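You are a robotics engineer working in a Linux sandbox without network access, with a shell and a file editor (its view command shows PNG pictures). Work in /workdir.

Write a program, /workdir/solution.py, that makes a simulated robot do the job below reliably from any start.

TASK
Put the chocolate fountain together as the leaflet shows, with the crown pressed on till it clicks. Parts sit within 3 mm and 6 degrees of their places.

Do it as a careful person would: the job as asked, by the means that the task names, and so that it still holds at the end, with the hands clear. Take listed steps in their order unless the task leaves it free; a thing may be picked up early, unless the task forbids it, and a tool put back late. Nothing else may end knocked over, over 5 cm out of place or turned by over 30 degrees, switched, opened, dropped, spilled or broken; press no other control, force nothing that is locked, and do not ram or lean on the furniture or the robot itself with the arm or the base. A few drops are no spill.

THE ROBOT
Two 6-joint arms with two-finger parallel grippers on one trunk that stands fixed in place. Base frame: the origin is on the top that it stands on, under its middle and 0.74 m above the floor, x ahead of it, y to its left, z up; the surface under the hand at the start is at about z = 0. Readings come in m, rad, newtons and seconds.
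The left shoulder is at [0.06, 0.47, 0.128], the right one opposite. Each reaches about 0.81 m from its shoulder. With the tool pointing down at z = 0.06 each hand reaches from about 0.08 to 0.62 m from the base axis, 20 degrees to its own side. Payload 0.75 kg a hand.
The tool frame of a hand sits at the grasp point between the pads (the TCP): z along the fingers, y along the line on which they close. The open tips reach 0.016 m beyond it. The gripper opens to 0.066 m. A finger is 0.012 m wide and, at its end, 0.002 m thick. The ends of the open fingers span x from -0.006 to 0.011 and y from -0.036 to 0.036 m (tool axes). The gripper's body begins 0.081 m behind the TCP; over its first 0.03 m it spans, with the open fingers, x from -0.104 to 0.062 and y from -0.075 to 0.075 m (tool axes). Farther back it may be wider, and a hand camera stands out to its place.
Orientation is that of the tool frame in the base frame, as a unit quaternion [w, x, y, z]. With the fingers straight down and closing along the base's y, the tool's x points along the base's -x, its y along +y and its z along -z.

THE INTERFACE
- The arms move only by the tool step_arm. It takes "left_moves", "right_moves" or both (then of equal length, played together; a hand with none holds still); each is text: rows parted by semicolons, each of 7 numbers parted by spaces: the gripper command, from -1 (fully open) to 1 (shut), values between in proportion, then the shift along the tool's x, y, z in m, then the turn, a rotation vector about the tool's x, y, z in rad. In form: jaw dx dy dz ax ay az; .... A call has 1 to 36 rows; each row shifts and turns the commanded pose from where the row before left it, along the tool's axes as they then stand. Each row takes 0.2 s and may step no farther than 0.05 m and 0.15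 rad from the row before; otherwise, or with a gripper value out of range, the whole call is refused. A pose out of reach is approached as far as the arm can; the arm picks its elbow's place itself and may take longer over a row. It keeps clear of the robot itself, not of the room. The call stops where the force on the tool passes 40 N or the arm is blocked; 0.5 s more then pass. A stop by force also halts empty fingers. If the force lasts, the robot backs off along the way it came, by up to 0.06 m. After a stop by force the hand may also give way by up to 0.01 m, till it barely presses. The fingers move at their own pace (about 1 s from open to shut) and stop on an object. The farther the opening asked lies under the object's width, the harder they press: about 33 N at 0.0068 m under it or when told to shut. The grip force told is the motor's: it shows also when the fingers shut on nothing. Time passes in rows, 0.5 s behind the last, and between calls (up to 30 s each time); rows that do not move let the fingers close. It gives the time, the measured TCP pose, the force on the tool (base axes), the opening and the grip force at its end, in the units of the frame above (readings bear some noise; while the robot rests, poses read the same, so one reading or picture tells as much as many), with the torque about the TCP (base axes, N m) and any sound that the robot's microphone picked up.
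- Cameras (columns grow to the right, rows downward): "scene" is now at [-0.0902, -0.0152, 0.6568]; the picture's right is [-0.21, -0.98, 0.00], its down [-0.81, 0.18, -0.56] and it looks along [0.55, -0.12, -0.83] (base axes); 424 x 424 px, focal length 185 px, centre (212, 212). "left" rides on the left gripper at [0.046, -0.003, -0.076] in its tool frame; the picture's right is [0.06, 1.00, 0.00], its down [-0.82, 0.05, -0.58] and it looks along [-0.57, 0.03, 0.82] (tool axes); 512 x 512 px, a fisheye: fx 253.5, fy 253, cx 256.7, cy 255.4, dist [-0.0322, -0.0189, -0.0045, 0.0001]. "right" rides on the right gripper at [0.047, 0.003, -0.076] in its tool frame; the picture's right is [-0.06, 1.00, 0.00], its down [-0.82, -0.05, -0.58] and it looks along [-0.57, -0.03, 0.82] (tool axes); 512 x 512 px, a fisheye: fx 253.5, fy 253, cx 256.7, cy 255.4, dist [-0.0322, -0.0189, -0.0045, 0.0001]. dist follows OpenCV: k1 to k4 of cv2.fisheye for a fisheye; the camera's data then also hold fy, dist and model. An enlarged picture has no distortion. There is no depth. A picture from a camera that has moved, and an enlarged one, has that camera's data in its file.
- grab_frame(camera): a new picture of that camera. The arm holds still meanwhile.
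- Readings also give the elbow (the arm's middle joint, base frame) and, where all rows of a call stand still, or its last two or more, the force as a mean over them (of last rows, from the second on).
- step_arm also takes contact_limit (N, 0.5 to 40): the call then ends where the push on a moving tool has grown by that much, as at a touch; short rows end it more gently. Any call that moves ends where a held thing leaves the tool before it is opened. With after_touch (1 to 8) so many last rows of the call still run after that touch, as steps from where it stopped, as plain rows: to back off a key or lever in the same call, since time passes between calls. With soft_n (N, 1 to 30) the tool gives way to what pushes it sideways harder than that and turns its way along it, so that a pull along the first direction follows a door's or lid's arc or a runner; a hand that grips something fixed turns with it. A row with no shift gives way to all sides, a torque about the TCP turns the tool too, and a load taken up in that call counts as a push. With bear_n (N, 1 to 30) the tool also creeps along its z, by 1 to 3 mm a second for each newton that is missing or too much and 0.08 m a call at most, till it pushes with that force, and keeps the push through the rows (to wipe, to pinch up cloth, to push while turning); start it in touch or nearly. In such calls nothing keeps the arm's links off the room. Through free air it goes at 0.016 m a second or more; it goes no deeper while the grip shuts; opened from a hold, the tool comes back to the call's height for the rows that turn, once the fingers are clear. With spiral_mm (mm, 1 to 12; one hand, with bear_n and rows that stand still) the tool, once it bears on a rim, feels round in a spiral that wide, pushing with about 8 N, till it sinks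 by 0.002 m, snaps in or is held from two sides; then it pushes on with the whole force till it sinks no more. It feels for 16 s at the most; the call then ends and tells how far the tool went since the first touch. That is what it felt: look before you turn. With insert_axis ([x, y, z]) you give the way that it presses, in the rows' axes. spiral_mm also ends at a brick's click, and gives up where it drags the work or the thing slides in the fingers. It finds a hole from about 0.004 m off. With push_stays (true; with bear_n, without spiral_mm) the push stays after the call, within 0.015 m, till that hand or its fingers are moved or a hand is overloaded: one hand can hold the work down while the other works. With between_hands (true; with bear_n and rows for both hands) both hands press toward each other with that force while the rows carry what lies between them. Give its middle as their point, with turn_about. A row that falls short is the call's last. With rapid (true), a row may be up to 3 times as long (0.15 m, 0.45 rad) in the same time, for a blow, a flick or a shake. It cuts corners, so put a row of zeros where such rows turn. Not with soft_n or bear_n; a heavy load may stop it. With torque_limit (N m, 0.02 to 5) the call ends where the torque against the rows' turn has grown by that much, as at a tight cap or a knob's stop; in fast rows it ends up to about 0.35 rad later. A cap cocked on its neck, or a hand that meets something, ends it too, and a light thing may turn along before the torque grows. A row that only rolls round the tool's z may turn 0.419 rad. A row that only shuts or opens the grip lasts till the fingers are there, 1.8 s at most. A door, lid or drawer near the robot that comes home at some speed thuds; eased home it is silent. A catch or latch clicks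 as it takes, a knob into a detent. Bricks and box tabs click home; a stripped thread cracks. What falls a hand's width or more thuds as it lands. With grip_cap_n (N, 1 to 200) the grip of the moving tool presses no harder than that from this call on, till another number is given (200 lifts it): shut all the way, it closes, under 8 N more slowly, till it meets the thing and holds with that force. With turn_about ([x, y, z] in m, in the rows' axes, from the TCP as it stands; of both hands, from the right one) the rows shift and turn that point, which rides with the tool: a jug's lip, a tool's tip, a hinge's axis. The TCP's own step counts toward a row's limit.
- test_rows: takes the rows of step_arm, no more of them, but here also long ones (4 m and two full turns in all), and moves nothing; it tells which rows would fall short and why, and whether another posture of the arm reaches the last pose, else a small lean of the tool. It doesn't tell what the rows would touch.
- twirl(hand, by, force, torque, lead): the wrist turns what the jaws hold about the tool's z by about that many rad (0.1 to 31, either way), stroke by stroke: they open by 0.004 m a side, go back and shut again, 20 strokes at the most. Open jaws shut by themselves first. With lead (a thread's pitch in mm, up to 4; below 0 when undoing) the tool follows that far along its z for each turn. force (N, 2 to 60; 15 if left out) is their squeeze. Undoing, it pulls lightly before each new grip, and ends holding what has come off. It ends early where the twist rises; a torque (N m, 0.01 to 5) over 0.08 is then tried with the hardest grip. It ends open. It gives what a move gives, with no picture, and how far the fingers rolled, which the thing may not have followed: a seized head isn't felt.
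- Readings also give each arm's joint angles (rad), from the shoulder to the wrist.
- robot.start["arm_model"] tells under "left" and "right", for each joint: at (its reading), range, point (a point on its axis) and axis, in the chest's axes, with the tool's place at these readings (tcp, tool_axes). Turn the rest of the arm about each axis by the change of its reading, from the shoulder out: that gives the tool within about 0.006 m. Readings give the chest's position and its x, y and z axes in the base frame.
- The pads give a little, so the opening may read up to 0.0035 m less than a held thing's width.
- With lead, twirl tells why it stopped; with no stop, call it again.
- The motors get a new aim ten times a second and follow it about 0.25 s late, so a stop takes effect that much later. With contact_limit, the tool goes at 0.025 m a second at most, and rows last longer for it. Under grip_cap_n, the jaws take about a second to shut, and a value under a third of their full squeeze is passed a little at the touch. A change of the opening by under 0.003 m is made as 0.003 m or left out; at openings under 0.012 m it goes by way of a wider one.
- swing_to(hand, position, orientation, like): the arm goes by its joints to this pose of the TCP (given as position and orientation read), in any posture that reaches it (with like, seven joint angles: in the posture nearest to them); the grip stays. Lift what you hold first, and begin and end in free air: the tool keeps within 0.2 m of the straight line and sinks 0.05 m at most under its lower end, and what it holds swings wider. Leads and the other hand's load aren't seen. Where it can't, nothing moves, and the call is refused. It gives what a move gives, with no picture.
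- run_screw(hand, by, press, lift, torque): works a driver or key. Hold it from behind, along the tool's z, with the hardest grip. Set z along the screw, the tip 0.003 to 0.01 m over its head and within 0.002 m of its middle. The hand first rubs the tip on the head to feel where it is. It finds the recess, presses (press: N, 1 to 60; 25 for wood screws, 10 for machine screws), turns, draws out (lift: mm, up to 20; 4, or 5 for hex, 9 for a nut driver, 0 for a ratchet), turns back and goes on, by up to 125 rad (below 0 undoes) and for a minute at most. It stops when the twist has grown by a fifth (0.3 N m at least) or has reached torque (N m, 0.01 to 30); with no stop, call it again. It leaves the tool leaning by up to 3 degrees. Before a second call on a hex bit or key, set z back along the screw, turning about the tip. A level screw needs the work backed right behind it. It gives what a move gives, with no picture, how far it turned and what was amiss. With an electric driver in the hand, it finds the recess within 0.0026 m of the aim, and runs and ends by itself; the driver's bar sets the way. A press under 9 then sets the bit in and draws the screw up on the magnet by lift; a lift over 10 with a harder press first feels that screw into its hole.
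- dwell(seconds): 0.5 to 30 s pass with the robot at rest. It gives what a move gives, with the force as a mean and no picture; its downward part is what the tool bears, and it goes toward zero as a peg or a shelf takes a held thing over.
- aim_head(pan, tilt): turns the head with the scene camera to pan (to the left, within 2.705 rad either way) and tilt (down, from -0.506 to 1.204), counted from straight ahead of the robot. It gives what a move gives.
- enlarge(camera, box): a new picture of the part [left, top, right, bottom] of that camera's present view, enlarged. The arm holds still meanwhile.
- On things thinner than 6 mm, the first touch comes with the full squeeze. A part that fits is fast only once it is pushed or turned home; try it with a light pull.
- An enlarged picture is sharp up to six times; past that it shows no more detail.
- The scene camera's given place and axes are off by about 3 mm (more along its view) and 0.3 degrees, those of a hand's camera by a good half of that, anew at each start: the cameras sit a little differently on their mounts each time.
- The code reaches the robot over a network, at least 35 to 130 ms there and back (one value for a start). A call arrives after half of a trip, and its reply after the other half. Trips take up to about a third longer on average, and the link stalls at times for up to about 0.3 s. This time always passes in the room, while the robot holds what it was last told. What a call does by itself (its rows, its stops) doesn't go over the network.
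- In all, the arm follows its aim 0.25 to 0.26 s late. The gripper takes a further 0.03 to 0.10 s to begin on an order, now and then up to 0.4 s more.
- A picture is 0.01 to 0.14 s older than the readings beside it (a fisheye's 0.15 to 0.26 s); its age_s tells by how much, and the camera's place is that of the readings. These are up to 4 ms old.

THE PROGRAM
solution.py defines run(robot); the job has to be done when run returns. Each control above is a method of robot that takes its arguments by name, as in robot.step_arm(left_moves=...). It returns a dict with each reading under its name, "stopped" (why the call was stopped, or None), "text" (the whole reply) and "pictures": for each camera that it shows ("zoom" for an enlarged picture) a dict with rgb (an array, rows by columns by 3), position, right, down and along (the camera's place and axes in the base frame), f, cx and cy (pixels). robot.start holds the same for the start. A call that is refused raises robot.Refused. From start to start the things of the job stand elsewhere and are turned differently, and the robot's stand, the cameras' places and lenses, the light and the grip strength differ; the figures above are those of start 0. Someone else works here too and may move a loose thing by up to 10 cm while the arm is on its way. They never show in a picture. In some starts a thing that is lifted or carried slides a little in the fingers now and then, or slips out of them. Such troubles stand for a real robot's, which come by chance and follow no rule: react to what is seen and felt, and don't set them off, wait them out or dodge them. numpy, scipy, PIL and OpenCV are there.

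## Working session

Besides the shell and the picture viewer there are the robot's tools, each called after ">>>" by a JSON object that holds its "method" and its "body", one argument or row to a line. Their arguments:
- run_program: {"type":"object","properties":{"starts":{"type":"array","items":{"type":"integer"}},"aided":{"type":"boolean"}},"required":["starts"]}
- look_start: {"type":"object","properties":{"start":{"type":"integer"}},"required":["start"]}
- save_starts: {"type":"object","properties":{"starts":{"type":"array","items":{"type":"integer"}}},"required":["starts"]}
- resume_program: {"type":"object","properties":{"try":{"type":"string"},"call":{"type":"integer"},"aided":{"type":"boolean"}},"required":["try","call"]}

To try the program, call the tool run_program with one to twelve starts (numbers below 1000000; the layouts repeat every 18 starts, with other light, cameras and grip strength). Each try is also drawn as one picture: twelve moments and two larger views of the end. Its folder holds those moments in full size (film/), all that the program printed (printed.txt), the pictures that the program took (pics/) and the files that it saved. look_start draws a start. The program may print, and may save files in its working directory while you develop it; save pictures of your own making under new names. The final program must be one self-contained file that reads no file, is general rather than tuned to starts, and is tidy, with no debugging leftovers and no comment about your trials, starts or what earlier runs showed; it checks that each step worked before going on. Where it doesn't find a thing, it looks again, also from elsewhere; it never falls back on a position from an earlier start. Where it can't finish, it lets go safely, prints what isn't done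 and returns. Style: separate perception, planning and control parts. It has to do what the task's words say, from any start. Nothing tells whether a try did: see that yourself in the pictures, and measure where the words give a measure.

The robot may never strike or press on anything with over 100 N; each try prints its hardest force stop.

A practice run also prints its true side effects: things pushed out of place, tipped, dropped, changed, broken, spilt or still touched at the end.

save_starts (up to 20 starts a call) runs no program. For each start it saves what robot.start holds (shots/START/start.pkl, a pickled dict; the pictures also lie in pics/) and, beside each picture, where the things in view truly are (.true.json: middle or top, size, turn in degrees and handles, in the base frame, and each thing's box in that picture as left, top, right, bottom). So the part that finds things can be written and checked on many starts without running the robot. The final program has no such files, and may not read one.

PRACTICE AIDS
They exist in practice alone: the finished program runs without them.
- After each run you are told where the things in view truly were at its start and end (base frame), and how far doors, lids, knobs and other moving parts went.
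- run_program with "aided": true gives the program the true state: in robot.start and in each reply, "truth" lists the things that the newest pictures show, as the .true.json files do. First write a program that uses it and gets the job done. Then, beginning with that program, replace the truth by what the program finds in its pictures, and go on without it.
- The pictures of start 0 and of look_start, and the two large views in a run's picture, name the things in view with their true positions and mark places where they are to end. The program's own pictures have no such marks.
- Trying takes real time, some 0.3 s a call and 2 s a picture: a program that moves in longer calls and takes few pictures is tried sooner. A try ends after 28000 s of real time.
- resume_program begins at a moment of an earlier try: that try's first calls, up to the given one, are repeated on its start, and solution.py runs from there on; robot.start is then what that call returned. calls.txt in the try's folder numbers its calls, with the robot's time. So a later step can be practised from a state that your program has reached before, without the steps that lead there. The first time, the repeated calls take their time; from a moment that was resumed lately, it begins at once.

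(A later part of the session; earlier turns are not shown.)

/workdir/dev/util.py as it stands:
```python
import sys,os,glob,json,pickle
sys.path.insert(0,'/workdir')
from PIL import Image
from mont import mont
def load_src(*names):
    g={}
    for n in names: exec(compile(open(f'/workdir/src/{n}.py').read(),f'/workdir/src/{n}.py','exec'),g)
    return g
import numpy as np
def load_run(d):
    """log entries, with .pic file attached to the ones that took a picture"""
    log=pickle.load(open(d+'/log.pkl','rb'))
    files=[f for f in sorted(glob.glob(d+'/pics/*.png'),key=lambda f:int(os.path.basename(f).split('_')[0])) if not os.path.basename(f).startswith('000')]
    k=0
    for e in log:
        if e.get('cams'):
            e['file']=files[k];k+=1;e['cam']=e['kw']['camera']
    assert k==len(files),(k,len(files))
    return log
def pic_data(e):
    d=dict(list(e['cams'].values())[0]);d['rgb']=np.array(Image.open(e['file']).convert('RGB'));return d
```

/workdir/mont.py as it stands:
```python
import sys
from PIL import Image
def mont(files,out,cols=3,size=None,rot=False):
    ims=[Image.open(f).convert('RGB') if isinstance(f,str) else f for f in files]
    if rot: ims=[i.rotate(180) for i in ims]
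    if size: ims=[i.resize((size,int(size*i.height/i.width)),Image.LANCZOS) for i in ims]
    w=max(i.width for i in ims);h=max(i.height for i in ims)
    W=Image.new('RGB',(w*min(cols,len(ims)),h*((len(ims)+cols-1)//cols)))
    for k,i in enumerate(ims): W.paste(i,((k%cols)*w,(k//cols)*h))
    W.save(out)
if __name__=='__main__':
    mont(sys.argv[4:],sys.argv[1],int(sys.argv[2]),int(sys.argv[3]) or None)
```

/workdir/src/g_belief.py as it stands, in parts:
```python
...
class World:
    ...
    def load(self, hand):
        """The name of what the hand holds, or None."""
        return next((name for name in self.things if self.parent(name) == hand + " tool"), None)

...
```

View /workdir/runs/013_start0/film.png

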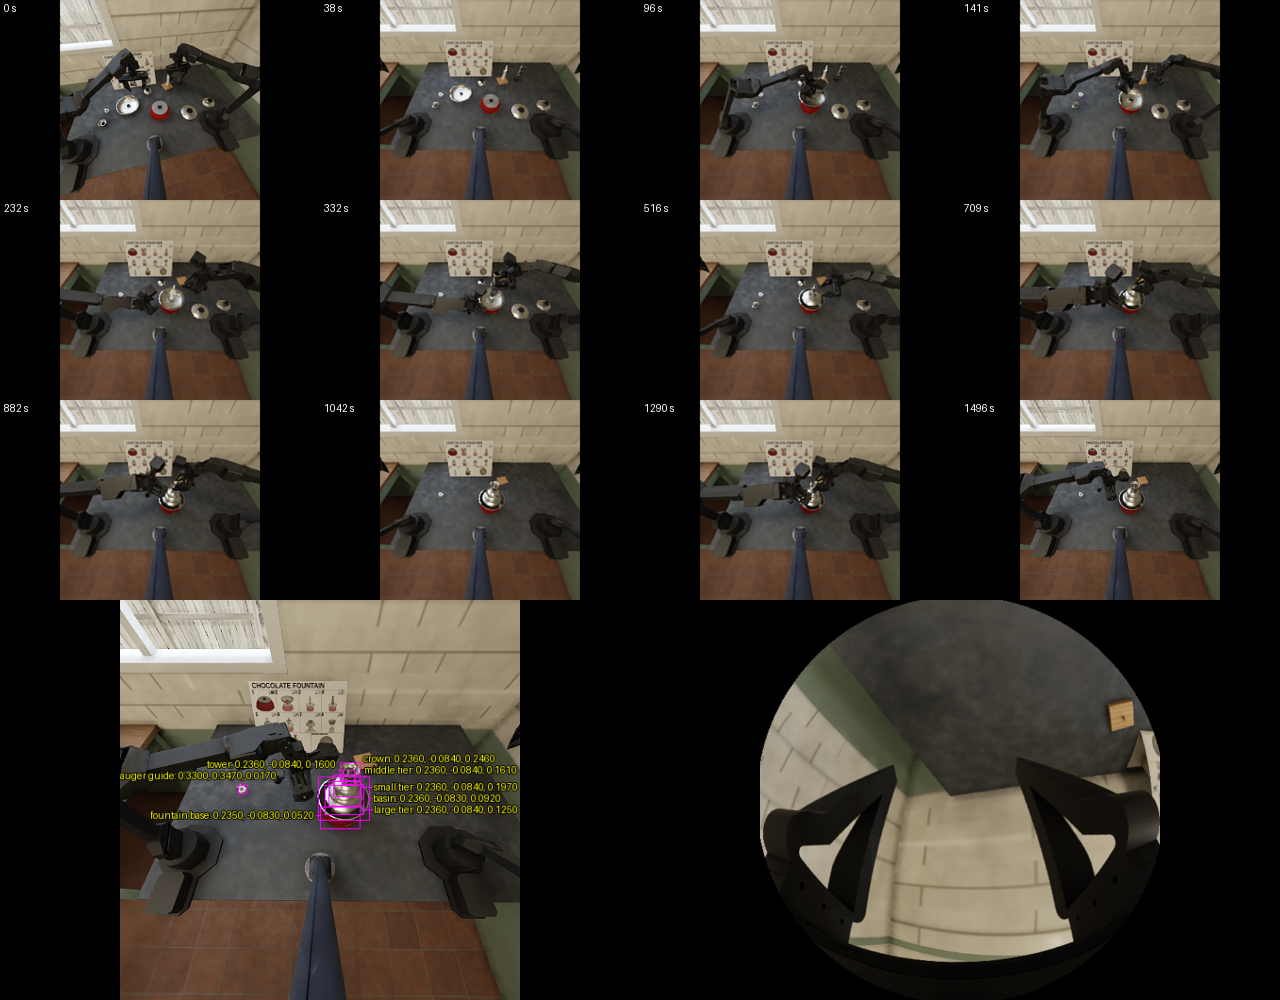

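```bash
cd /workdir; for s in 5 7; do echo "--- $s"; grep "SOUND\|SETBACK\|== fetch\|RESULT\|TRUTH\|SEARCH" runs/013_start$s/trace.txt | cut -c1-170; done; grep -B2 -A1 "SOUND" runs/013_start[57]/trace.txt | cut -c1-220; python - <<'E'
import pickle
L=pickle.load(open('/workdir/runs/013_start0/log.pkl','rb'))
r=L[689]['reply'];print([k for k in r if 'left' not in k and 'right' not in k]);print([l for l in r['text'].split('\n') if 'heard' in l], r.get('heard'))
E
```

```text
--- 5
[41] == fetch basin right tips 5 tilt 25 bearing 70 t 129
[95] RESULT basin [-3.54  2.52  1.69] lean 0.8 [0.074, 0.109] [0.26, -0.095, 0.092] 0
[95] SETBACK the basin is not home
[119] == fetch auger right tips 132 tilt 40 bearing 140 t 293
[160] SETBACK the base is not where it was
[210] SEARCH scene base [ 0.1  -0.31  0.5   0.09] True [262.97 -94.87   0.65] lean 0 on None cpu 2
[217] SEARCH scene auger [ 0.35 -0.44  0.74 -0.04] True [ 546.42 -238.42   13.75] lean 0 on block cpu 3
[218] == fetch auger right tips 132 tilt 40 bearing 70 t 511
[269] RESULT auger [ 0.05 -0.23  0.47] lean 0.4 [0.087, 0.255] [0.26, -0.095, 0.171] 0
[277] == fetch tower left tips 90 tilt 50 bearing 290 t 638
[353] RESULT tower [ 1.12 -0.35 -0.34] lean 0.1 [0.077, 0.243] [0.261, -0.096, 0.16] 0
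[357] == fetch large tier right tips 25 tilt 45 bearing 150 t 816
[423] RESULT large tier [-0.16  0.54  0.16] lean 0.4 [0.107, 0.142] [0.262, -0.095, 0.125] 0
[426] == fetch middle tier right tips 25 tilt 38 bearing 80 t 1012
[487] RESULT middle tier [ 0.17  0.06 -0.03] lean 0.4 [0.143, 0.178] [0.262, -0.095, 0.161] 0
[491] == fetch small tier right tips 25 tilt 45 bearing 90 t 1174
[549] RESULT small tier [-0.14  0.12  0.08] lean 0.2 [0.179, 0.214] [0.261, -0.095, 0.197] 0
[552] == fetch crown left tips 8 tilt 45 bearing 60 t 1344
[598] TRUTH auger [0.26, -0.095, 0.171] -> [0.259, -0.107, 0.172] tilt 9
[598] TRUTH tower [0.261, -0.095, 0.16] -> [0.259, -0.108, 0.163] tilt 9
[598] TRUTH large tier [0.261, -0.095, 0.125] -> [0.259, -0.102, 0.128] tilt 9
[598] TRUTH middle tier [0.261, -0.095, 0.161] -> [0.259, -0.108, 0.163] tilt 9
[598] TRUTH small tier [0.261, -0.095, 0.197] -> [0.259, -0.114, 0.199] tilt 9
[598] SETBACK the left arm stopped short: stopped in row 6 (left hand): the held thing left the tool; the commanded pose is now the measured one
[600] TRUTH auger [0.259, -0.107, 0.172] -> [0.26, -0.096, 0.171] tilt 0
[600] TRUTH tower [0.259, -0.107, 0.163] -> [0.26, -0.095, 0.16] tilt 0
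[600] TRUTH large tier [0.259, -0.102, 0.128] -> [0.26, -0.095, 0.125] tilt 0
[600] TRUTH middle tier [0.259, -0.107, 0.163] -> [0.26, -0.095, 0.161] tilt 0
[600] TRUTH small tier [0.258, -0.113, 0.199] -> [0.26, -0.095, 0.197] tilt 0
[600] TRUTH crown [0.258, -0.12, 0.249] -> [0.26, -0.095, 0.247] tilt 0
[604] SETBACK the crown is not seen in its seat
[604] RESULT crown [  1.58   3.97 -28.11] lean 3.2 [0.236, 0.258] [0.26, -0.095, 0.247] 0
[618] SEARCH scene crown [ 0.07 -0.29  0.47  0.11] True [260.42 -92.76 240.78] lean 1 on tower cpu 1
[618] == fetch crown right tips 8 tilt 35 bearing 70 t 1533
[648] SOUND heard: snap
[659] SETBACK the crown is not seen in its seat
[659] RESULT crown [ -6.14 -10.68 -40.99] lean 7.8 [0.235, 0.257] [0.26, -0.096, 0.246] 0
[674] SEARCH scene crown [ 0.06 -0.31  0.46  0.09] True [259.6  -93.84 240.37] lean 1 on tower cpu 1
[674] == fetch crown right tips 8 tilt 35 bearing 70 t 1781
[709] SETBACK the crown is not seen in its seat
[709] RESULT crown [ -5.71 -11.61 -42.27] lean 7.4 [0.235, 0.257] [0.26, -0.095, 0.246] 0
[724] SEARCH scene crown [ 0.06 -0.31  0.46  0.09] True [261.49 -94.31 237.82] lean 1 on tower cpu 1
[724] == fetch crown right tips 8 tilt 35 bearing 70 t 2002
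[760] SETBACK the crown is not seen in its seat
[760] RESULT crown [ -4.24 -12.64 -42.49] lean 7.9 [0.235, 0.257] [0.261, -0.096, 0.246] 0
[775] SEARCH scene crown [ 0.06 -0.31  0.46  0.09] True [261.95 -94.69 237.81] lean 1 on tower cpu 1
[775] == fetch crown right tips 8 tilt 35 bearing 70 t 2179
[807] SETBACK the crown is not seen in its seat
[807] RESULT crown [ -5.41 -12.4  -43.28] lean 8.3 [0.235, 0.257] [0.26, -0.096, 0.246] 0
[822] SEARCH scene crown [ 0.06 -0.31  0.46  0.09] True [260.66 -95.68 238.07] lean 1 on tower cpu 1
[822] == fetch crown right tips 8 tilt 35 bearing 80 t 2359
[856] SETBACK the crown is not seen in its seat
[856] RESULT crown [ -3.18 -10.72 -42.68] lean 7.3 [0.235, 0.257] [0.26, -0.097, 0.246] 0
[872] SEARCH scene small tier [ 0.06 -0.3   0.46  0.1 ] True [262.18 -96.67 179.43] lean 0 on tower cpu 1
[878] SEARCH scene crown [ 0.06 -0.31  0.46  0.09] True [260.91 -96.04 238.24] lean 1 on tower cpu 1
[883] == fetch crown right tips 8 tilt 35 bearing 80 t 2548
[918] SETBACK the crown is not seen in its seat
[918] RESULT crown [ -3.8   -9.06 -42.33] lean 7.4 [0.235, 0.257] [0.26, -0.097, 0.246] 0
--- 7
[41] == fetch basin right tips 5 tilt 25 bearing 70 t 135
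[89] RESULT basin [-0.36  0.32  0.81] lean 0.4 [0.074, 0.109] [0.296, -0.084, 0.092] 0
[96] == fetch auger right tips 132 tilt 40 bearing 140 t 261
[143] RESULT auger [-0.33  0.37  0.55] lean 0.4 [0.087, 0.255] [0.296, -0.085, 0.171] 0
[149] == fetch tower right tips 90 tilt 50 bearing 250 t 383
[226] RESULT tower [ 0.48 -0.93 -0.49] lean 0.1 [0.077, 0.243] [0.296, -0.085, 0.16] 0
[229] == fetch large tier right tips 25 tilt 45 bearing 300 t 567
[298] RESULT large tier [ 0.29 -0.14  0.23] lean 0.4 [0.107, 0.142] [0.297, -0.084, 0.125] 0
[299] == fetch middle tier right tips 25 tilt 38 bearing 340 t 747
[359] RESULT middle tier [-0.14 -0.13  0.02] lean 0.3 [0.143, 0.178] [0.297, -0.083, 0.161] 0
[362] == fetch small tier left tips 25 tilt 45 bearing 280 t 906
[371] TRUTH small tier [0.487, -0.072, 0.018] -> [0.471, -0.155, 0.018] tilt 0
[372] SETBACK the small tier is not where it was
[386] SEARCH scene small tier [ 0.29 -0.28  0.69  0.12] True [ 472.87 -156.03   -0.01] lean 0 on None cpu 1
[386] == fetch small tier right tips 25 tilt 45 bearing 130 t 956
[436] RESULT small tier [0.22 0.07 0.08] lean 0.3 [0.179, 0.214] [0.297, -0.083, 0.197] 0
[438] == fetch crown left tips 8 tilt 45 bearing 90 t 1098
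[491] SOUND heard: snap
[491] SETBACK the left arm stopped short: stopped in row 4 (left hand): the held thing left the tool; the commanded pose is now the measured one
[492] TRUTH small tier [0.297, -0.085, 0.197] -> [0.296, -0.085, 0.202] tilt 1
[493] TRUTH small tier [0.296, -0.085, 0.202] -> [0.297, -0.085, 0.197] tilt 0
[497] SETBACK the crown is not seen in its seat
[497] RESULT crown [  3.76  -4.5  -40.53] lean 5.8 [0.235, 0.257] [0.297, -0.085, 0.246] 0
[511] SEARCH scene crown [ 0.1  -0.28  0.5   0.12] True [294.75 -86.56 240.23] lean 1 on tower cpu 1
[511] == fetch crown right tips 8 tilt 35 bearing 290 t 1330
[538] SETBACK the right arm stopped short: stopped in row 5 (right hand): the force on the tool passed its limit at 45 N (the readings are from after the stop); the comma
[544] RESULT crown [ 0.09  0.22 -0.05] lean 0.3 [0.235, 0.257] [0.297, -0.085, 0.246] 0
[544] SETBACK the crown is not home
[554] == fetch crown right tips 8 tilt 35 bearing 280 t 1513
[584] SETBACK the crown is not seen in its seat
[584] RESULT crown [ -3.63  13.23 -45.76] lean 8.1 [0.235, 0.257] [0.296, -0.085, 0.246] 0
[598] SEARCH scene crown [ 0.09 -0.3   0.49  0.1 ] True [296.79 -87.93 236.84] lean 1 on tower cpu 1
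[598] == fetch crown right tips 8 tilt 35 bearing 290 t 1709
[619] SETBACK the right arm stopped short: stopped in row 6 (right hand): the held thing left the tool; the commanded pose is now the measured one
[625] SETBACK the crown is not seen in its seat
[625] RESULT crown [ -3.83  12.08 -46.34] lean 8.1 [0.235, 0.257] [0.296, -0.084, 0.246] 0
[639] SEARCH scene crown [ 0.09 -0.3   0.49  0.1 ] True [296.61 -86.57 237.58] lean 1 on tower cpu 1
[639] == fetch crown right tips 8 tilt 35 bearing 300 t 1887
[666] SETBACK the right arm stopped short: stopped in row 6 (right hand): the force on the tool passed its limit at 47 N (the readings are from after the stop); the comma
[672] RESULT crown [-0.23  0.36 -2.45] lean 0.6 [0.235, 0.257] [0.297, -0.084, 0.246] 0
[672] SETBACK the crown is not home
[689] SEARCH scene small tier [ 0.1  -0.29  0.5   0.11] True [298.68 -88.   178.92] lean 0 on tower cpu 1
[694] == fetch crown right tips 8 tilt 35 bearing 300 t 2084
[717] SETBACK the right arm stopped short: stopped in row 5 (right hand): the force on the tool passed its limit at 44 N (the readings are from after the stop); the comma
[723] RESULT crown [-0.06 -0.27 -3.23] lean 0.5 [0.235, 0.257] [0.297, -0.084, 0.246] 0
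[723] SETBACK the crown is not home
[739] SEARCH scene small tier [ 0.1  -0.29  0.5   0.11] True [298.59 -87.13 178.91] lean 1 on tower cpu 1
[739] SETBACK neither hand can take the small tier
[746] SETBACK neither hand can take the small tier
[753] SETBACK neither hand can take the small tier
[760] SETBACK neither hand can take the small tier
runs/013_start5/trace.txt-[646]   PUSH -20.0 dq [ 0.16  0.98 -0.42  0.16  1.04 -0.14] d [-1.64  0.94 -6.29] F [-0.44, 1.24, 13.69] T [0.16, 0.01, -0.07] gap 0.0498
runs/013_start5/trace.txt-[647]   PUSH -25.0 dq [ 0.34  1.   -0.31 -0.46  1.1   0.31] d [-1.47  0.12 -7.5 ] F [-0.39, 0.87, 16.67] T [0.24, -0.17, -0.07] gap 0.0496
runs/013_start5/trace.txt:[648] SOUND heard: snap
runs/013_start5/trace.txt-[648]   PUSH -30.0 dq [ 0.27  1.06 -0.26 -0.42  1.14  0.05] d [-1.17 -0.22 -8.41] F [0.3, 2.48, 24.0] T [-0.3, -0.16, 0.0] gap 0.0496
--
runs/013_start7/trace.txt-[489]   PUSH -25.0 dq [ 0.03  0.47 -0.14  0.69  0.55  0.41] d [ 1.65  1.27 -5.82] F [3.67, -5.19, 26.83] T [0.03, -0.32, -0.05] gap 0.0498
runs/013_start7/trace.txt-[490]   PUSH -30.0 dq [ 0.    0.46 -0.14  0.83  0.62  0.41] d [ 1.58  1.49 -5.93] F [-3.1, 3.98, 25.01] T [-0.45, -0.45, 0.17] gap 0.0498
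runs/013_start7/trace.txt:[491] SOUND heard: snap
runs/013_start7/trace.txt-[491] SETBACK the left arm stopped short: stopped in row 4 (left hand): the held thing left the tool; the commanded pose is now the measured one
['stopped', 'text', 'time_s', 'chest position', 'chest axes', 'head pan, tilt', 'heard', 'truth']
['heard: snap'] snap
```

```bash
cd /workdir; awk -F'[][]' '$2>=55 && $2<=175' runs/013_start5/trace.txt | grep -v "    move\|    jaw" | cut -c1-200
```

```text
[56]       fit right basin  sup 0.58 len 800 share 0.56 surprise 1.6 scale 1.3 [-1.07  0.93 -0.34  0.06 -0.16 -0.58]
[61] == lift basin  t 168
[63]       fit right basin  sup 0.56 len 1070 share 0.49 surprise 1.3 scale 2.7 [-1.44  1.26  0.1   0.76  0.07 -0.13]
[63]     hold [1.16 0.3  1.55] [-0.23 -0.5   0.11] gap 0.0358
[63] == carry basin  t 173
[65]       fit right basin  sup 0.51 len 1005 share 0.47 surprise 0.9 scale 2.6 [ 0.1  -1.38  0.53  1.45 -1.09  0.  ]
[65]       fit right basin LEAP sup 0.51 len 1005 share 0.47 surprise 0.5 scale 2.6 [ 0.11 -1.4   0.55  1.44 -1.12  0.  ]
[65]     hold [ 2.43 -0.1   0.41] [ 0.25 -2.26 -0.12] gap 0.0358
[66]       fit right basin  sup 0.62 len 770 share 0.46 surprise 0.7 scale 1.7 [-0.19 -0.3   0.17 -0.02  0.36 -0.  ]
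[66]     hold [ 2.62 -0.1   0.18] [-0.04 -2.12  0.02] gap 0.0358
[67]       fit scene basin  sup 0.75 len 1630 share 0.64 surprise 2.9 scale 2.4 [ 0.87  4.1   4.75 -0.96  0.63  0.05]
[67]       fit scene base  sup 0.47 len 1155 share 0.36 surprise 1.0 scale 2.2 [-0.39 -0.03  0.46 -0.03 -0.03 -0.01]
[67]       fit scene base LEAP sup 0.44 len 1155 share 0.36 surprise 0.7 scale 2.2 [-0.27 -0.23 -0.16 -0.06 -0.   -4.21]
[67]   OBS basin True off [ 0.7   0.07 51.55  0.36  0.48 -0.19] sd [0.92 0.54 1.46 0.23 0.25] on lean 0.3
[67] == watch basin  t 184
[69] == insert basin  t 199
[70]       fit right basin  sup 0.51 len 1150 share 0.50 surprise 0.5 scale 2.9 [ 0.11  0.07  0.02  0.23 -0.17  0.01]
[70]       fit right basin LEAP sup 0.49 len 1145 share 0.50 surprise 0.3 scale 2.9 [ 0.25  0.16 -0.06  0.14 -0.77 -0.  ]
[70]       fit right base  sup 0.78 len 100 share 0.04 surprise 2.5 scale 2.1 [-2.24  1.52  3.3   0.25  0.12 -0.22]
[70]     hold [ 2.46 -0.23  0.03] [-0.04 -2.09  0.02] gap 0.0358
[71]       fit scene basin  sup 0.74 len 1420 share 0.51 surprise 2.4 scale 2.4 [-0.64  0.46  1.79  0.02 -0.18 -0.01]
[71]       fit scene base  sup 0.41 len 1050 share 0.32 surprise 0.8 scale 2.2 [-0.09 -0.24 -0.04 -0.03 -0.02  0.  ]
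[71]       fit scene base LEAP sup 0.41 len 1055 share 0.32 surprise 0.4 scale 2.2 [-0.05 -0.23 -0.17 -0.02 -0.01 -1.39]
[72]       fit left base  sup 0.56 len 2110 share 0.97 surprise 1.3 scale 1.7 [16.08 15.57 -3.41  2.95 -1.85  0.84]
[72]       fit left basin  sup 0.69 len 1285 share 0.54 surprise 4.1 scale 1.7 [ 1.09 -0.37 -2.31  0.61  0.45  0.29]
[72]   OBS basin True off [ 3.02  0.28 47.68  0.79  0.51 -0.08] sd [0.34 0.29 0.34 0.17 0.17] on lean 0.4
[74]    stroke 40.3 [-0.69 -0.15 37.18 -0.58  0.3  -0.18]
[75]    stroke 30.3 [ 0.31  1.31 32.47  0.49 -0.08 -0.77]
[76]    stroke 24.5 [-0.17 -0.23 24.07 -0.02 -0.05 -0.78]
[77]    stroke 16.5 [ 0.    1.62 17.22 -0.03  0.    2.03]
[78]       fit right basin  sup 0.51 len 1195 share 0.51 surprise 1.8 scale 3.0 [ 0.05 -0.11  0.4  -1.57  0.58 -0.05]
[78]       fit right basin LEAP sup 0.50 len 1190 share 0.51 surprise 0.3 scale 3.0 [ 0.03 -0.24  0.55 -1.88  0.82 -0.  ]
[78]       fit right base  sup 0.43 len 200 share 0.08 surprise 0.2 scale 2.5 [ 0.12  0.17 -0.13  0.03  0.    0.3 ]
[78]       fit right base LEAP sup 0.44 len 210 share 0.08 surprise 0.4 scale 2.5 [ 0.22  0.51 -0.33  0.06 -0.01  2.2 ]
[78]     hold [ 2.16 -0.31 -0.26] [-0.15 -0.39  0.07] gap 0.0358
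[79]       fit scene basin  sup 0.70 len 1230 share 0.43 surprise 4.1 scale 2.3 [-0.53  0.37  1.77  0.79 -0.87 -0.05]
[79]       fit scene base  sup 0.62 len 230 share 0.07 surprise 1.3 scale 2.2 [ 0.53 -0.12 -0.19 -0.   -0.05  0.04]
[80]       fit left base  sup 0.34 len 2075 share 0.57 surprise 0.8 scale 3.4 [-0.36  0.29  0.15  0.04 -0.01 -0.08]
[80]       fit left base LEAP sup 0.47 len 2145 share 0.58 surprise 2.4 scale 3.5 [-1.66  0.69 -0.71 -0.2  -0.04 -4.12]
[80]       fit left basin  sup 0.32 len 1790 share 0.53 surprise 3.8 scale 3.5 [-0.1  -0.78  1.22 -0.25 -0.52  0.28]
[80]   OBS basin True off [ 3.03 -1.49 18.64 -0.99 -0.34  6.32] sd [0.44 0.48 0.24 0.16 0.15] on lean 0.4
[82]    stroke 9.0 [ 1.46 -1.09 10.16 -0.17  0.04  3.06]
[83]       fit right basin  sup 0.50 len 1245 share 0.51 surprise 0.6 scale 3.2 [ 0.04 -0.13 -0.01 -0.65  0.24 -0.01]
[83]       fit right basin LEAP sup 0.50 len 1250 share 0.52 surprise 0.2 scale 3.2 [ 0.02 -0.11 -0.04 -0.49  0.58 -0.  ]
[83]     hold [ 1.79 -0.36 -0.09] [ 0.12 -0.07 -0.05] gap 0.0358
[83]   GATE basin 13.0 True
[84]    stroke 3.7 [ 2.3   0.17  8.43  0.54 -0.25  1.46]
[85]    stroke 3.0 [ 2.04 -0.61  6.05  0.21 -0.02  2.76]
[86]    stroke -2.5 [ 1.94 -1.13  0.38 -0.2  -0.06  4.89]
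[87]       fit right basin  sup 0.50 len 1090 share 0.47 surprise 0.7 scale 2.9 [-0.11 -0.31 -0.12 -0.42  0.21 -0.01]
[87]       fit right basin LEAP sup 0.48 len 1095 share 0.47 surprise 0.3 scale 2.9 [-0.21 -0.37 -0.1  -0.27  0.79 -0.  ]
[87]       fit right base  sup 0.44 len 485 share 0.17 surprise 1.5 scale 2.6 [ 2.16 -0.66 -0.33  0.12  0.01  0.4 ]
[87]       fit right base LEAP sup 0.41 len 485 share 0.17 surprise 0.6 scale 2.6 [ 2.06 -1.28 -0.32  0.11 -0.07  3.98]
[87]     hold [ 1.94 -0.36  0.01] [ 0.05  0.4  -0.02] gap 0.0358
[88]       fit scene basin  sup 0.76 len 1180 share 0.41 surprise 4.2 scale 2.3 [ 1.19  0.05  1.57  0.85 -0.38 -0.03]
[88]       fit scene base  sup 0.49 len 370 share 0.10 surprise 3.7 scale 2.2 [ 1.23 -1.54 -0.29 -0.05 -0.07 -0.09]
[88]       fit scene base LEAP sup 0.58 len 360 share 0.10 surprise 0.4 scale 2.2 [ 1.68 -1.88 -0.15  0.01 -0.01  1.28]
[89]       fit left basin  sup 0.27 len 1985 share 0.56 surprise 1.0 scale 3.4 [-0.24  0.09  0.25  0.07 -0.16 -0.03]
[89]       fit left base  sup 0.56 len 1725 share 0.46 surprise 1.5 scale 3.3 [ 0.48 -0.29 -0.35 -0.   -0.09  0.8 ]
[89]   OBS basin True off [0.08 0.19 0.02 0.02 0.15 3.91] sd [0.23 0.29 0.34 0.23 0.24] on lean 0.4
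[89] == let_go basin  t 249
[93]       fit right basin  sup 0.69 len 820 share 0.77 surprise 0.7 scale 0.8 [ 1.07 -0.28 -0.29 -0.25 -0.02 -0.22]
[93]       fit right base  sup 0.39 len 195 share 0.19 surprise 1.5 scale 0.7 [ 0.29  1.43 -0.57  0.27 -0.03  0.13]
[94]       fit scene basin  sup 0.70 len 2045 share 0.71 surprise 2.2 scale 2.0 [-0.79  0.61  1.91  0.29 -0.45  0.01]
[94]       fit scene base  sup 0.45 len 575 share 0.18 surprise 2.0 scale 2.0 [ 0.71 -0.6  -0.29 -0.   -0.06  0.28]
[95]       fit left basin  sup 0.42 len 2210 share 0.65 surprise 1.6 scale 2.1 [-0.12  0.58  0.63 -0.11 -0.16 -0.01]
[95]       fit left basin LEAP sup 0.54 len 2205 share 0.64 surprise 0.9 scale 2.2 [-2.16  3.77  2.2   0.1  -0.34 -0.18]
[95]       fit left base  sup 0.47 len 1580 share 0.57 surprise 3.4 scale 2.1 [ 4.08 -2.72  0.19 -0.39 -0.42  2.36]
[95] RESULT basin [-3.54  2.52  1.69] lean 0.8 [0.074, 0.109] [0.26, -0.095, 0.092] 0
[95] SETBACK the basin is not home
[99]       fit scene basin  sup 0.76 len 2800 share 1.00 surprise 2.8 scale 2.0 [ 0.95 -2.5   1.42 -0.31  0.01 -0.3 ]
[99]       fit scene base  sup 0.53 len 665 share 0.21 surprise 2.9 scale 1.9 [-1.63  1.4   0.01  0.01  0.   -0.  ]
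[100]       fit scene leaflet  sup 0.82 len 1260 share 1.00 surprise 3.9 scale 0.9 [ 0.88  0.72 -3.43  0.01  0.12 -0.09]
[101]       fit scene large tier  sup 0.67 len 2535 share 1.00 surprise 2.2 scale 2.1 [ 0.19  0.3  -1.61  0.11  0.04 -0.02]
[102]       fit scene middle tier  sup 0.58 len 1350 share 1.00 surprise 0.9 scale 1.8 [ 0.23 -0.19 -0.7   0.04  0.01  0.  ]
[103]       fit scene small tier  sup 0.57 len 1130 share 1.00 surprise 0.4 scale 1.8 [ 0.18 -0.16 -0.08 -0.01 -0.01 -0.  ]
[104]       fit scene auger  sup 0.70 len 1575 share 1.00 surprise 0.3 scale 1.9 [ 0.02  0.17 -0.15  0.01  0.01  0.06]
[104]       fit scene block  sup 0.54 len 955 share 0.95 surprise 0.5 scale 1.7 [ 0.11 -0.   -0.2   0.03 -0.01 -0.01]
[104]       fit scene block LEAP sup 0.54 len 955 share 0.95 surprise 0.4 scale 1.7 [ 0.08 -0.   -0.18  0.02 -0.01 -0.08]
[105]       fit scene auger  sup 0.69 len 1830 share 1.00 surprise 0.4 scale 1.9 [ 0.08  0.26 -0.15  0.01  0.    0.06]
[105]       fit scene block  sup 0.54 len 955 share 0.95 surprise 0.4 scale 1.7 [ 0.08 -0.04 -0.19 -0.   -0.01  0.02]
[106]       fit scene tower  sup 0.69 len 1945 share 0.94 surprise 0.5 scale 2.0 [-0.11 -0.03  0.31 -0.01 -0.01 -0.  ]
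[107]       fit scene crown  sup 0.59 len 900 share 1.00 surprise 0.7 scale 1.8 [-0.28 -0.03  0.44  0.04 -0.05  0.  ]
[108]       fit scene guide  sup 0.73 len 730 share 1.00 surprise 0.2 scale 1.9 [ 0.03  0.01 -0.13  0.   -0.02  0.  ]
[109]       fit scene basin  sup 0.75 len 2880 share 1.00 surprise 3.3 scale 2.0 [-0.72  0.1   2.37 -0.18 -0.1   0.25]
[109]       fit scene base  sup 0.53 len 660 share 0.21 surprise 1.4 scale 2.0 [-0.26  0.14 -0.29  0.   -0.01  0.19]
[110]       fit scene leaflet  sup 0.83 len 1255 share 1.00 surprise 2.7 scale 0.9 [ 1.61  0.41 -1.9  -0.    0.04 -0.07]
[111]       fit scene large tier  sup 0.69 len 2530 share 1.00 surprise 1.5 scale 2.1 [ 0.34 -0.2  -1.06  0.05  0.01  0.  ]
[112]       fit scene middle tier  sup 0.58 len 1350 share 1.00 surprise 0.7 scale 1.8 [ 0.32 -0.23 -0.48  0.02  0.01  0.  ]
[113]       fit scene small tier  sup 0.58 len 1130 share 1.00 surprise 0.2 scale 1.8 [ 0.15 -0.03 -0.06 -0.01 -0.01 -0.  ]
[114]       fit scene auger  sup 0.70 len 1575 share 1.00 surprise 0.2 scale 1.9 [ 0.05  0.15 -0.09  0.    0.01  0.05]
[114]       fit scene block  sup 0.54 len 955 share 0.95 surprise 0.4 scale 1.7 [ 0.07  0.   -0.13  0.02 -0.01 -0.  ]
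[114]       fit scene block LEAP sup 0.54 len 955 share 0.95 surprise 0.3 scale 1.7 [ 0.05 -0.01 -0.12  0.01 -0.01 -0.07]
[115]       fit scene auger  sup 0.69 len 1830 share 1.00 surprise 0.3 scale 1.9 [ 0.08  0.22 -0.12  0.   -0.    0.03]
[115]       fit scene block  sup 0.54 len 955 share 0.95 surprise 0.4 scale 1.7 [ 0.07 -0.04 -0.15 -0.01 -0.01  0.01]
[116]       fit scene tower  sup 0.68 len 1940 share 0.93 surprise 0.6 scale 2.0 [-0.19  0.02  0.34 -0.01  0.   -0.  ]
[117]       fit scene crown  sup 0.59 len 900 share 1.00 surprise 0.7 scale 1.8 [-0.26 -0.02  0.42  0.04 -0.05  0.  ]
[118]       fit scene guide  sup 0.73 len 730 share 1.00 surprise 0.2 scale 1.9 [ 0.03  0.03 -0.11  0.   -0.02  0.  ]
[119]       fit scene base  sup 0.48 len 660 share 0.19 surprise 0.8 scale 2.2 [ 0.12 -0.11 -0.35 -0.   -0.02  0.87]
[119]       fit scene basin  sup 0.72 len 2935 share 1.00 surprise 3.7 scale 2.3 [-0.77  0.4   2.2  -0.13 -0.11  0.09]
[119]   turn scene base -2.2 -> 4.7 96.0
[119] == fetch auger right tips 132 tilt 40 bearing 140 t 293
[122]       fit scene basin  sup 0.72 len 2930 share 1.00 surprise 3.1 scale 2.1 [-0.82  0.58  1.9  -0.07 -0.07 -0.26]
[122]       fit scene base  sup 0.51 len 650 share 0.20 surprise 1.0 scale 2.0 [ 0.04 -0.07 -0.37 -0.01 -0.02  0.06]
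[123]       fit scene tower  sup 0.68 len 1940 share 0.93 surprise 0.7 scale 2.0 [-0.35  0.07 -0.03 -0.01  0.   -0.  ]
[124]       fit right auger  sup 0.65 len 2125 share 1.00 surprise 0.7 scale 2.4 [ 1.27 -1.14  1.22  0.19 -0.03 -0.14]
[124]       fit right block  sup 0.66 len 830 share 0.89 surprise 2.1 scale 2.1 [ 1.29  0.14 -1.65  0.06  0.05 -0.27]
[125]       fit right auger  sup 0.65 len 2595 share 1.00 surprise 1.1 scale 3.0 [ 0.29 -0.33  0.41  0.    0.    0.07]
[125]       fit right block  sup 0.65 len 705 share 0.85 surprise 1.3 scale 2.7 [ 0.12  0.09 -0.56 -0.04  0.13 -0.03]
[127]       fit right auger  sup 0.65 len 2305 share 1.00 surprise 0.8 scale 2.7 [ 0.08 -0.1   0.66  0.04  0.05  0.03]
[127]       fit right block  sup 0.71 len 755 share 0.87 surprise 1.6 scale 2.3 [ 0.31  0.35 -0.68  0.02  0.05  0.06]
[129]       fit right auger  sup 0.63 len 1285 share 1.00 surprise 0.8 scale 1.5 [-0.48  0.35 -0.12  0.01 -0.03 -0.02]
[129]       fit right block  sup 0.79 len 565 share 0.90 surprise 0.6 scale 1.2 [ 0.12  0.18 -0.05 -0.   -0.02 -0.02]
[131] == lift auger  t 312
[133]       fit right auger  sup 0.63 len 895 share 0.94 surprise 0.9 scale 1.1 [-1.51  1.51 -0.94  0.08  0.11 -0.15]
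[133]     hold [-0.11 -0.08  1.97] [-0.25  0.19  0.21] gap 0.0103
[133] == carry auger  t 317
[135]       fit right auger  sup 0.60 len 895 share 0.94 surprise 0.6 scale 1.1 [ 0.61 -0.05 -0.02 -0.49 -0.74 -0.09]
[135]     hold [-1.36 -0.18  3.04] [-0.18  1.07  0.15] gap 0.0102
[136]       fit right auger  sup 0.60 len 895 share 0.94 surprise 0.1 scale 1.1 [ 0.01 -0.03 -0.01 -0.05 -0.04 -0.07]
[136]       fit right basin  sup 0.76 len 785 share 0.86 surprise 1.0 scale 0.8 [ 1.72  0.02  1.88 -0.03 -0.1  -0.06]
[136]       fit right base  sup 0.41 len 115 share 0.11 surprise 0.4 scale 0.8 [ 0.17 -0.09  0.01  0.   -0.   -0.01]
[136]     hold [-1.18 -0.2   3.03] [-0.18  1.17  0.15] gap 0.0102
[137]       fit scene basin  sup 0.72 len 2500 share 0.93 surprise 3.0 scale 2.3 [-0.75  0.52  1.8  -0.04 -0.06 -0.05]
[137]       fit scene auger  sup 0.61 len 1850 share 0.94 surprise 3.0 scale 2.7 [1.25 0.81 1.2  0.58 0.45 0.09]
[137]       fit scene base  sup 0.43 len 535 share 0.16 surprise 1.0 scale 2.2 [-0.02 -0.04 -0.31 -0.01 -0.02  0.14]
[137]       fit scene base LEAP sup 0.43 len 540 share 0.16 surprise 0.7 scale 2.2 [-0.24 -0.02 -0.3  -0.01 -0.02  0.46]
[137]   OBS auger True off [-0.32 -3.82 39.48 -0.52  0.27 -0.63] sd [0.29 0.55 0.72 0.25 0.17] on lean 0.5
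[137] == watch auger  t 331
[140]       fit left base  sup 0.48 len 910 share 0.35 surprise 1.1 scale 7.0 [ 2.1  -1.83 -1.28  0.07 -0.17  0.14]
[140]       fit left basin  sup 0.24 len 3015 share 0.89 surprise 2.3 scale 7.2 [-0.01 -0.42 -0.39  0.39  0.44  0.1 ]
[140]   turn left base 4.9 -> 11.1 96.0
[140] == insert auger  t 345
[141]       fit right auger  sup 0.61 len 895 share 0.94 surprise 0.7 scale 1.1 [-0.26 -0.31 -0.21 -0.18  0.02 -0.06]
[141]       fit right basin  sup 0.70 len 780 share 0.86 surprise 1.3 scale 0.8 [-0.35 -0.27  0.8  -0.12 -0.03  0.34]
[141]       fit right base  sup 0.37 len 125 share 0.12 surprise 0.1 scale 0.8 [ 0.03  0.    0.01  0.   -0.01  0.03]
[141]     hold [-0.95 -0.26  2.47] [-0.14  0.89  0.12] gap 0.0102
[142]       fit scene basin  sup 0.70 len 2290 share 0.85 surprise 2.5 scale 2.3 [-0.57  0.65  1.33 -0.04 -0.07 -0.43]
[142]       fit scene auger  sup 0.60 len 1860 share 0.94 surprise 1.7 scale 2.7 [ 0.5   0.6   0.15  0.27 -0.13  0.35]
[142]       fit scene base  sup 0.39 len 470 share 0.14 surprise 0.9 scale 2.2 [-0.04 -0.07 -0.26 -0.01 -0.01 -0.27]
[142]       fit scene base LEAP sup 0.40 len 480 share 0.15 surprise 0.6 scale 2.2 [-0.24 -0.04 -0.26 -0.02 -0.   -2.52]
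[143]       fit left basin  sup 0.39 len 2695 share 0.88 surprise 1.5 scale 4.5 [-0.19  0.59 -0.26  0.05 -0.17 -0.11]
[143]       fit left auger  sup 0.72 len 1465 share 1.00 surprise 4.9 scale 4.9 [-1.99 -2.11  2.78  0.13 -0.08 -2.57]
[143]       fit left base  sup 0.44 len 625 share 0.30 surprise 2.2 scale 4.4 [ 0.2  -0.31  0.28 -0.01 -0.03  1.67]
[143]       fit left base LEAP sup 0.53 len 630 share 0.30 surprise 0.4 scale 4.3 [ 1.38 -1.73 -0.12 -0.01 -0.02  1.64]
[143]   OBS auger True off [-1.14 -3.32 41.41 -0.49 -0.06 -9.86] sd [0.24 0.3  0.23 0.17 0.14] on lean 0.5
[145]       fit right auger  sup 0.62 len 900 share 0.94 surprise 1.2 scale 1.1 [-0.08 -0.06 -0.7  -0.08 -0.02 -0.03]
[145]       fit right basin  sup 0.70 len 785 share 0.86 surprise 1.7 scale 0.9 [-0.73 -0.24  2.07 -0.03  0.06 -0.  ]
[145]       fit right base  sup 0.44 len 140 share 0.14 surprise 0.2 scale 0.8 [ 0.08 -0.04  0.01  0.   -0.    0.  ]
[145]     hold [-0.59 -0.16  1.86] [-0.15  0.64  0.13] gap 0.0102
[146]       fit scene basin  sup 0.68 len 2165 share 0.80 surprise 2.7 scale 2.3 [-0.51  0.6   1.42 -0.05 -0.08 -0.03]
[146]       fit scene auger  sup 0.63 len 1840 share 0.94 surprise 2.4 scale 2.7 [0.81 0.75 1.04 0.13 0.04 0.11]
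[146]       fit scene base  sup 0.35 len 495 share 0.15 surprise 1.0 scale 2.2 [-0.1   0.01 -0.21 -0.   -0.01 -0.14]
[146]       fit scene base LEAP sup 0.37 len 500 share 0.15 surprise 0.6 scale 2.2 [-0.39  0.04 -0.2  -0.02  0.01 -3.06]
[147]       fit left basin  sup 0.39 len 2630 share 0.88 surprise 1.0 scale 4.5 [ 0.03  0.25 -0.14  0.08 -0.05  0.  ]
[147]       fit left auger  sup 0.74 len 1445 share 1.00 surprise 3.2 scale 4.9 [-0.84 -0.62  1.62  0.13  0.02 -0.51]
[147]       fit left base  sup 0.43 len 635 share 0.31 surprise 1.5 scale 4.4 [ 0.16 -0.32  0.15 -0.02 -0.02  0.22]
[147]       fit left base LEAP sup 0.51 len 640 share 0.31 surprise 0.3 scale 4.4 [ 1.03 -1.46 -0.09 -0.02 -0.01 -0.07]
[147]   OBS auger True off [-0.34 -1.25 41.02  0.09 -0.05 -0.8 ] sd [0.26 0.25 0.21 0.16 0.15] on lean 0.5
[148]    stroke 33.9 [-1.76  1.46 32.68  0.09  0.01  0.02]
[149]    stroke 26.3 [-2.17  0.35 24.87  0.02  0.14 -0.05]
[150]    stroke 19.8 [-0.4  -0.4  20.09  0.07 -0.02  0.05]
[151]       fit right auger  sup 0.63 len 900 share 0.94 surprise 1.2 scale 1.1 [ 0.1  -0.17 -0.72 -0.14 -0.11 -0.05]
[151]       fit right basin  sup 0.69 len 855 share 0.89 surprise 2.5 scale 0.9 [-0.94 -0.    1.75 -0.01  0.06  0.01]
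[151]       fit right base  sup 0.35 len 70 share 0.07 surprise 0.2 scale 0.9 [ 0.05 -0.06  0.   -0.    0.    0.  ]
[151]     hold [-0.52 -0.17  1.75] [-0.12  0.55  0.1 ] gap 0.0102
[152]       fit scene basin  sup 0.67 len 2255 share 0.76 surprise 2.7 scale 2.3 [-0.49  0.56  1.36 -0.05 -0.09  0.01]
[152]       fit scene auger  sup 0.63 len 1735 share 0.92 surprise 1.4 scale 2.6 [0.55 0.34 0.43 0.09 0.   0.05]
[152]       fit scene base  sup 0.34 len 375 share 0.11 surprise 0.4 scale 2.2 [ 0.11 -0.05 -0.14  0.   -0.01 -0.02]
[152]       fit scene base LEAP sup 0.55 len 180 share 0.05 surprise 3.6 scale 2.1 [ 34.16 -20.69  -0.35  -0.    -0.    -0.04]
[153]       fit left basin  sup 0.08 len 3430 share 0.90 surprise 2.3 scale 3.8 [ 0.9   1.4  -0.29  0.02  0.   -2.31]
[153]       fit left base  sup 0.13 len 1780 share 0.52 surprise 1.1 scale 3.7 [-0.22 -0.74  0.09 -0.    0.01 -1.68]
[153]       fit left base LEAP sup 0.13 len 1970 share 0.55 surprise 1.0 scale 3.7 [-7.05 -5.21  0.03 -0.04  0.06 -8.47]
[153]       fit left auger  sup 0.76 len 1435 share 1.00 surprise 1.8 scale 4.8 [-0.39 -0.5   0.9  -0.03  0.03 -0.25]
[153]   OBS auger True off [-38.07  11.96  19.39   0.1    0.09  -0.07] sd [6.71 3.86 0.28 0.16 0.15] on lean 0.5
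[155]       fit right auger  sup 0.59 len 900 share 0.94 surprise 1.1 scale 1.1 [-0.45  0.44 -0.65  0.14  0.14 -0.05]
[155]       fit right basin  sup 0.17 len 845 share 0.88 surprise 1.0 scale 0.9 [ 1.17  0.1  -0.28  0.02 -0.07 -1.12]
[155]       fit right base  sup 0.13 len 70 share 0.07 surprise 0.2 scale 0.9 [-0.11  0.26  0.03  0.02  0.01  0.03]
[155]     hold [-0.42 -0.18  1.76] [-0.09  0.32  0.08] gap 0.0102
[156]       fit scene basin  sup 0.02 len 2595 share 0.82 surprise 0.2 scale 2.2 [-0.06 -0.06 -0.06  0.    0.01  0.15]
[156]       fit scene auger  sup 0.68 len 1760 share 0.94 surprise 0.6 scale 2.5 [ 0.46  0.42 -0.16  0.03 -0.11  0.06]
[156]       fit scene base  sup 0.08 len 370 share 0.12 surprise 0.8 scale 2.1 [-0.08 -0.41  0.05 -0.03  0.02 -2.55]
[156]       fit scene base LEAP sup 0.18 len 400 share 0.12 surprise 1.4 scale 2.1 [13.25 -7.95 -0.13  0.   -0.    0.26]
[157]       fit left basin  sup 0.05 len 3505 share 0.93 surprise 1.1 scale 4.5 [-0.47 -0.06 -0.34  0.01 -0.01  2.16]
[157]       fit left auger  sup 0.75 len 1450 share 1.00 surprise 1.3 scale 4.8 [-0.41 -0.66  1.09  0.   -0.   -0.07]
[157]       fit left base  sup 0.11 len 1500 share 0.49 surprise 1.3 scale 4.4 [ 0.01 -0.38  0.25 -0.06  0.05 -9.27]
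[157]       fit left base LEAP sup 0.12 len 1385 share 0.41 surprise 0.5 scale 4.4 [ 3.54  1.46 -0.05  0.04 -0.03  5.11]
[157]   OBS auger False off [-0.4  -0.48 19.17  0.13 -0.11  0.08] sd [0.58 0.57 0.37 0.17 0.15] on lean 0.5
[158]       fit right auger  sup 0.62 len 900 share 0.94 surprise 0.4 scale 1.1 [-0.15  0.11 -0.25  0.02  0.02 -0.01]
[158]       fit right basin  sup 0.15 len 835 share 0.87 surprise 1.0 scale 0.9 [ 0.63  0.42 -0.04  0.04 -0.05 -1.98]
[158]       fit right base  sup 0.13 len 85 share 0.09 surprise 0.2 scale 0.9 [-0.15 -0.06 -0.01 -0.01  0.01  0.21]
[158]     hold [-0.46 -0.18  1.94] [-0.07  0.36  0.06] gap 0.0102
[159]       fit scene basin  sup 0.02 len 2505 share 0.80 surprise 0.7 scale 2.2 [-0.35 -0.02 -0.16  0.    0.    1.37]
[159]       fit scene auger  sup 0.67 len 1775 share 0.94 surprise 0.5 scale 2.5 [ 0.3   0.1  -0.18  0.02 -0.07  0.05]
[159]       fit scene base  sup 0.07 len 380 share 0.12 surprise 1.6 scale 2.1 [ 0.24  0.98 -0.09  0.04 -0.03  3.96]
[159]       fit scene base LEAP sup 0.16 len 420 share 0.13 surprise 1.4 scale 2.1 [13.43 -8.03 -0.07 -0.02  0.03 -3.42]
[160]       fit left basin  sup 0.06 len 3495 share 0.92 surprise 2.1 scale 4.5 [-0.51  0.77 -0.59 -0.04 -0.01  1.11]
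[160]       fit left auger  sup 0.74 len 1475 share 1.00 surprise 0.3 scale 4.8 [ 0.02 -0.15  0.08 -0.01 -0.    0.  ]
[160]       fit left base  sup 0.11 len 1425 share 0.48 surprise 0.9 scale 4.4 [ 0.08 -0.23  0.26 -0.02  0.02 -3.  ]
[160]       fit left base LEAP sup 0.17 len 1185 share 0.32 surprise 1.1 scale 4.3 [11.09 -3.26  0.04 -0.01 -0.02  0.79]
[160]   OBS auger False off [-0.15 -0.25 19.65  0.15 -0.15  0.1 ] sd [0.62 0.6  0.4  0.16 0.15] on lean 0.5
[160] SETBACK the base is not where it was
[160] == abandon auger  t 398
[160] == set_aside auger  t 398
[162]    stroke 31.3 [ 0.77  1.52 34.76  0.21 -0.25  0.09]
[163]    stroke 42.0 [ 0.22  0.85 44.54  0.07 -0.09  0.28]
[165] == carry auger  t 414
[167]       fit right auger  sup 0.64 len 900 share 0.94 surprise 0.2 scale 1.1 [-0.16 -0.17 -0.18 -0.12  0.04 -0.15]
[167]     hold [-0.45 -0.23  2.13] [-0.16  0.45  0.14] gap 0.0103
[167] == watch auger  t 421
[168] == insert auger  t 429
[169]       fit right auger  sup 0.64 len 900 share 0.94 surprise 0.1 scale 1.1 [ 0.09  0.04  0.01  0.01 -0.04 -0.15]
[169]       fit right block  sup 0.76 len 340 share 0.89 surprise 0.8 scale 0.9 [-0.34 -1.36  1.12 -0.08 -0.03 -0.06]
[169]     hold [-0.48 -0.24  2.11] [-0.13  0.47  0.11] gap 0.0103
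[170]       fit scene auger  sup 0.71 len 1560 share 0.95 surprise 1.8 scale 1.9 [ 1.55 -0.32  0.45  0.33  0.22 -0.13]
[170]       fit scene block  sup 0.53 len 965 share 0.96 surprise 1.4 scale 1.7 [-0.45 -0.51 -0.35 -0.    0.04 -0.02]
[170]       fit scene block LEAP sup 0.54 len 960 share 0.96 surprise 0.3 scale 1.7 [-0.61 -0.48 -0.21  0.01  0.02  0.06]
[171]       fit left auger  sup 0.74 len 1405 share 1.00 surprise 1.6 scale 3.0 [ 9.55 -5.29  7.21  0.13 -0.69 -0.44]
[171]       fit left block  sup 0.54 len 1495 share 0.94 surprise 1.5 scale 2.8 [-0.26 -0.99  0.31  0.08  0.17 -0.15]
[171]       fit left block LEAP sup 0.54 len 1505 share 0.95 surprise 0.7 scale 2.8 [-0.19 -1.27  0.2   0.07  0.14 -0.15]
[171]   OBS auger True off [ 0.82  2.96 35.17  0.56 -0.09  0.14] sd [0.34 0.26 0.27 0.19 0.19] on lean 0.2
[175]    stroke 25.6 [-2.08 -0.67 24.47 -0.09  0.14 -0.05]
```

```bash
cd /workdir; R=runs/013_start5; python mont.py pics/m.png 3 560 $R/o_0072_left.jpg $R/o_0080_left.jpg $R/o_0089_left.jpg $R/o_0078_right.jpg $R/o_0079_scene.jpg $R/o_0143_left.jpg; cat dev/gcal.py; ls $R/pics | head -20; du -sh runs/*| tail -5; df -h /workdir | tail -1
```

```text
"""generic shape calibration: make(v)->shape ; views: dict(P,M,M0,C,hidden)"""
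import sys,time; sys.path.insert(0,'/workdir/dev')
from util import *
G=load_src('a_math','b_shapes','c_picture','d_match');globals().update(G)
def quatR(q): return Rotation.from_quat([q[1],q[2],q[3],q[0]]).as_matrix()
def draw(P,outlines,size=512,gamma=0.7):
    k=size/P.size[0];im=cv2.resize((255*(P.rgb/255.)**gamma).astype(np.uint8),None,fx=k,fy=k,interpolation=cv2.INTER_CUBIC)
    for o in outlines:
        if o is None or not len(o): continue
        off,w=o.snap(o.grain)
        for u,ww in zip(o.pixels,w): cv2.circle(im,tuple(np.rint(((u+0.5)*k-0.5)*8).astype(int)),6,(0,255,0) if ww>0.2 else (255,0,0),-1,cv2.LINE_AA,3)
    return Image.fromarray(im)
def calibrate(make,V,keys,views,widths=(4,3,2,1.5,1,1),sig=2.0,step=0.1):
    V0=dict(V);n=len(keys)
    for w in widths:
        S=make(V);Sp=[make({**V,k:V[k]+step}) for k in keys];H=np.eye(n)/sig**2;g=np.array([V0[k]-V[k] for k in keys])/sig**2;keepv=[]
        for v in views:
            o=Outline(v['P'],S,v['M'],v.get('hidden'),gap=4,most=900)
            if len(o)<12: continue
            off,worth=o.snap(w*o.grain);eye=inv(v['M'])[:3,3];Gm=np.zeros((len(o),n));sp=max(4/o.scale,0.4*MM)
            for i,s in enumerate(Sp):
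                p,t,c=s.edges(eye,sp)
                if not len(p): continue
                d,j=cKDTree(np.c_[p,c]).query(np.c_[o.points,o.curves]);D=p[j]-o.points;tm=unit(t[j]+o.tangents*np.sign((t[j]*o.tangents).sum(1))[:,None]);D-=tm*(D*tm).sum(1)[:,None]
                Gm[:,i]=np.where(d<1.2*sp+2*step*MM,(o.across[:,:3]*D).sum(1)/step,0)
            pc=np.bincount(o.curves,worth)[o.curves]*o.gap;W=worth*o.gap/(20+pc/10)/(0.4**2+(0.05e-3*o.fineness)**2+1.5**2*o.crowded)
            J=o.across;pr=np.linalg.inv(v['C']+np.eye(6)*1e-9);A=J.T@(J*W[:,None])+pr;B=J.T@(Gm*W[:,None]);b=J.T@(W*off)-pr@twist_between(v['M0'],v['M'])
            Ai=np.linalg.inv(A);H+=Gm.T@(Gm*W[:,None])-B.T@Ai@B;g+=Gm.T@(W*off)-B.T@Ai@b;keepv.append((v,Ai,B,b));v['sup']=worth.mean();v['o']=o
        dv=np.linalg.solve(H,g)
        for k,d in zip(keys,dv): V[k]+=d
        for v,Ai,B,b in keepv: v['M']=nudge(v['M'],Ai@(b-B@dv))
    sd=np.sqrt(np.diag(np.linalg.inv(H)))
    print(' '.join(f'{k}={V[k]:.2f}({s:.2f})' for k,s in zip(keys,sd)),'| sup',np.round([v.get('sup',0) for v in views],2)[:14])
def true_pose(e,name,holder=None):
    t={t['name']:t for t in e['reply']['truth']}[name];R=rot([0,0,t['yaw']*DEG])
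    return pose(np.array(t['centre'])-R[:,2]*t['size'][2]/2,R)
def view(e,name,S,yaw=1e-4):
    P=Picture(pic_data(e));T=true_pose(e,name);M=inv(P.stated)@T
    cs=scatter(3,.3) if e['cam']=='scene' else scatter(5,3)
    A=adjoint(inv(M));C=A@cs@A.T+scatter(.5,np.array([.01,.01,yaw]))
    f=match(P,S,M,C);return dict(P=P,M=f.M,M0=M,C=C,f=f)
000_left.json
000_left.png
000_right.json
000_right.png
000_scene.json
000_scene.png
008_scene.json
008_scene.png
009_zoom.json
009_zoom.png
010_zoom.json
010_zoom.png
011_zoom.json
011_zoom.png
012_zoom.json
012_zoom.png
013_zoom.json
013_zoom.png
014_zoom.json
014_zoom.png
46M	runs/012_start5
146M	runs/013_start0
163M	runs/013_start2
151M	runs/013_start5
139M	runs/013_start7
/dev/vda        252G  2.7G   79G   4% /
```

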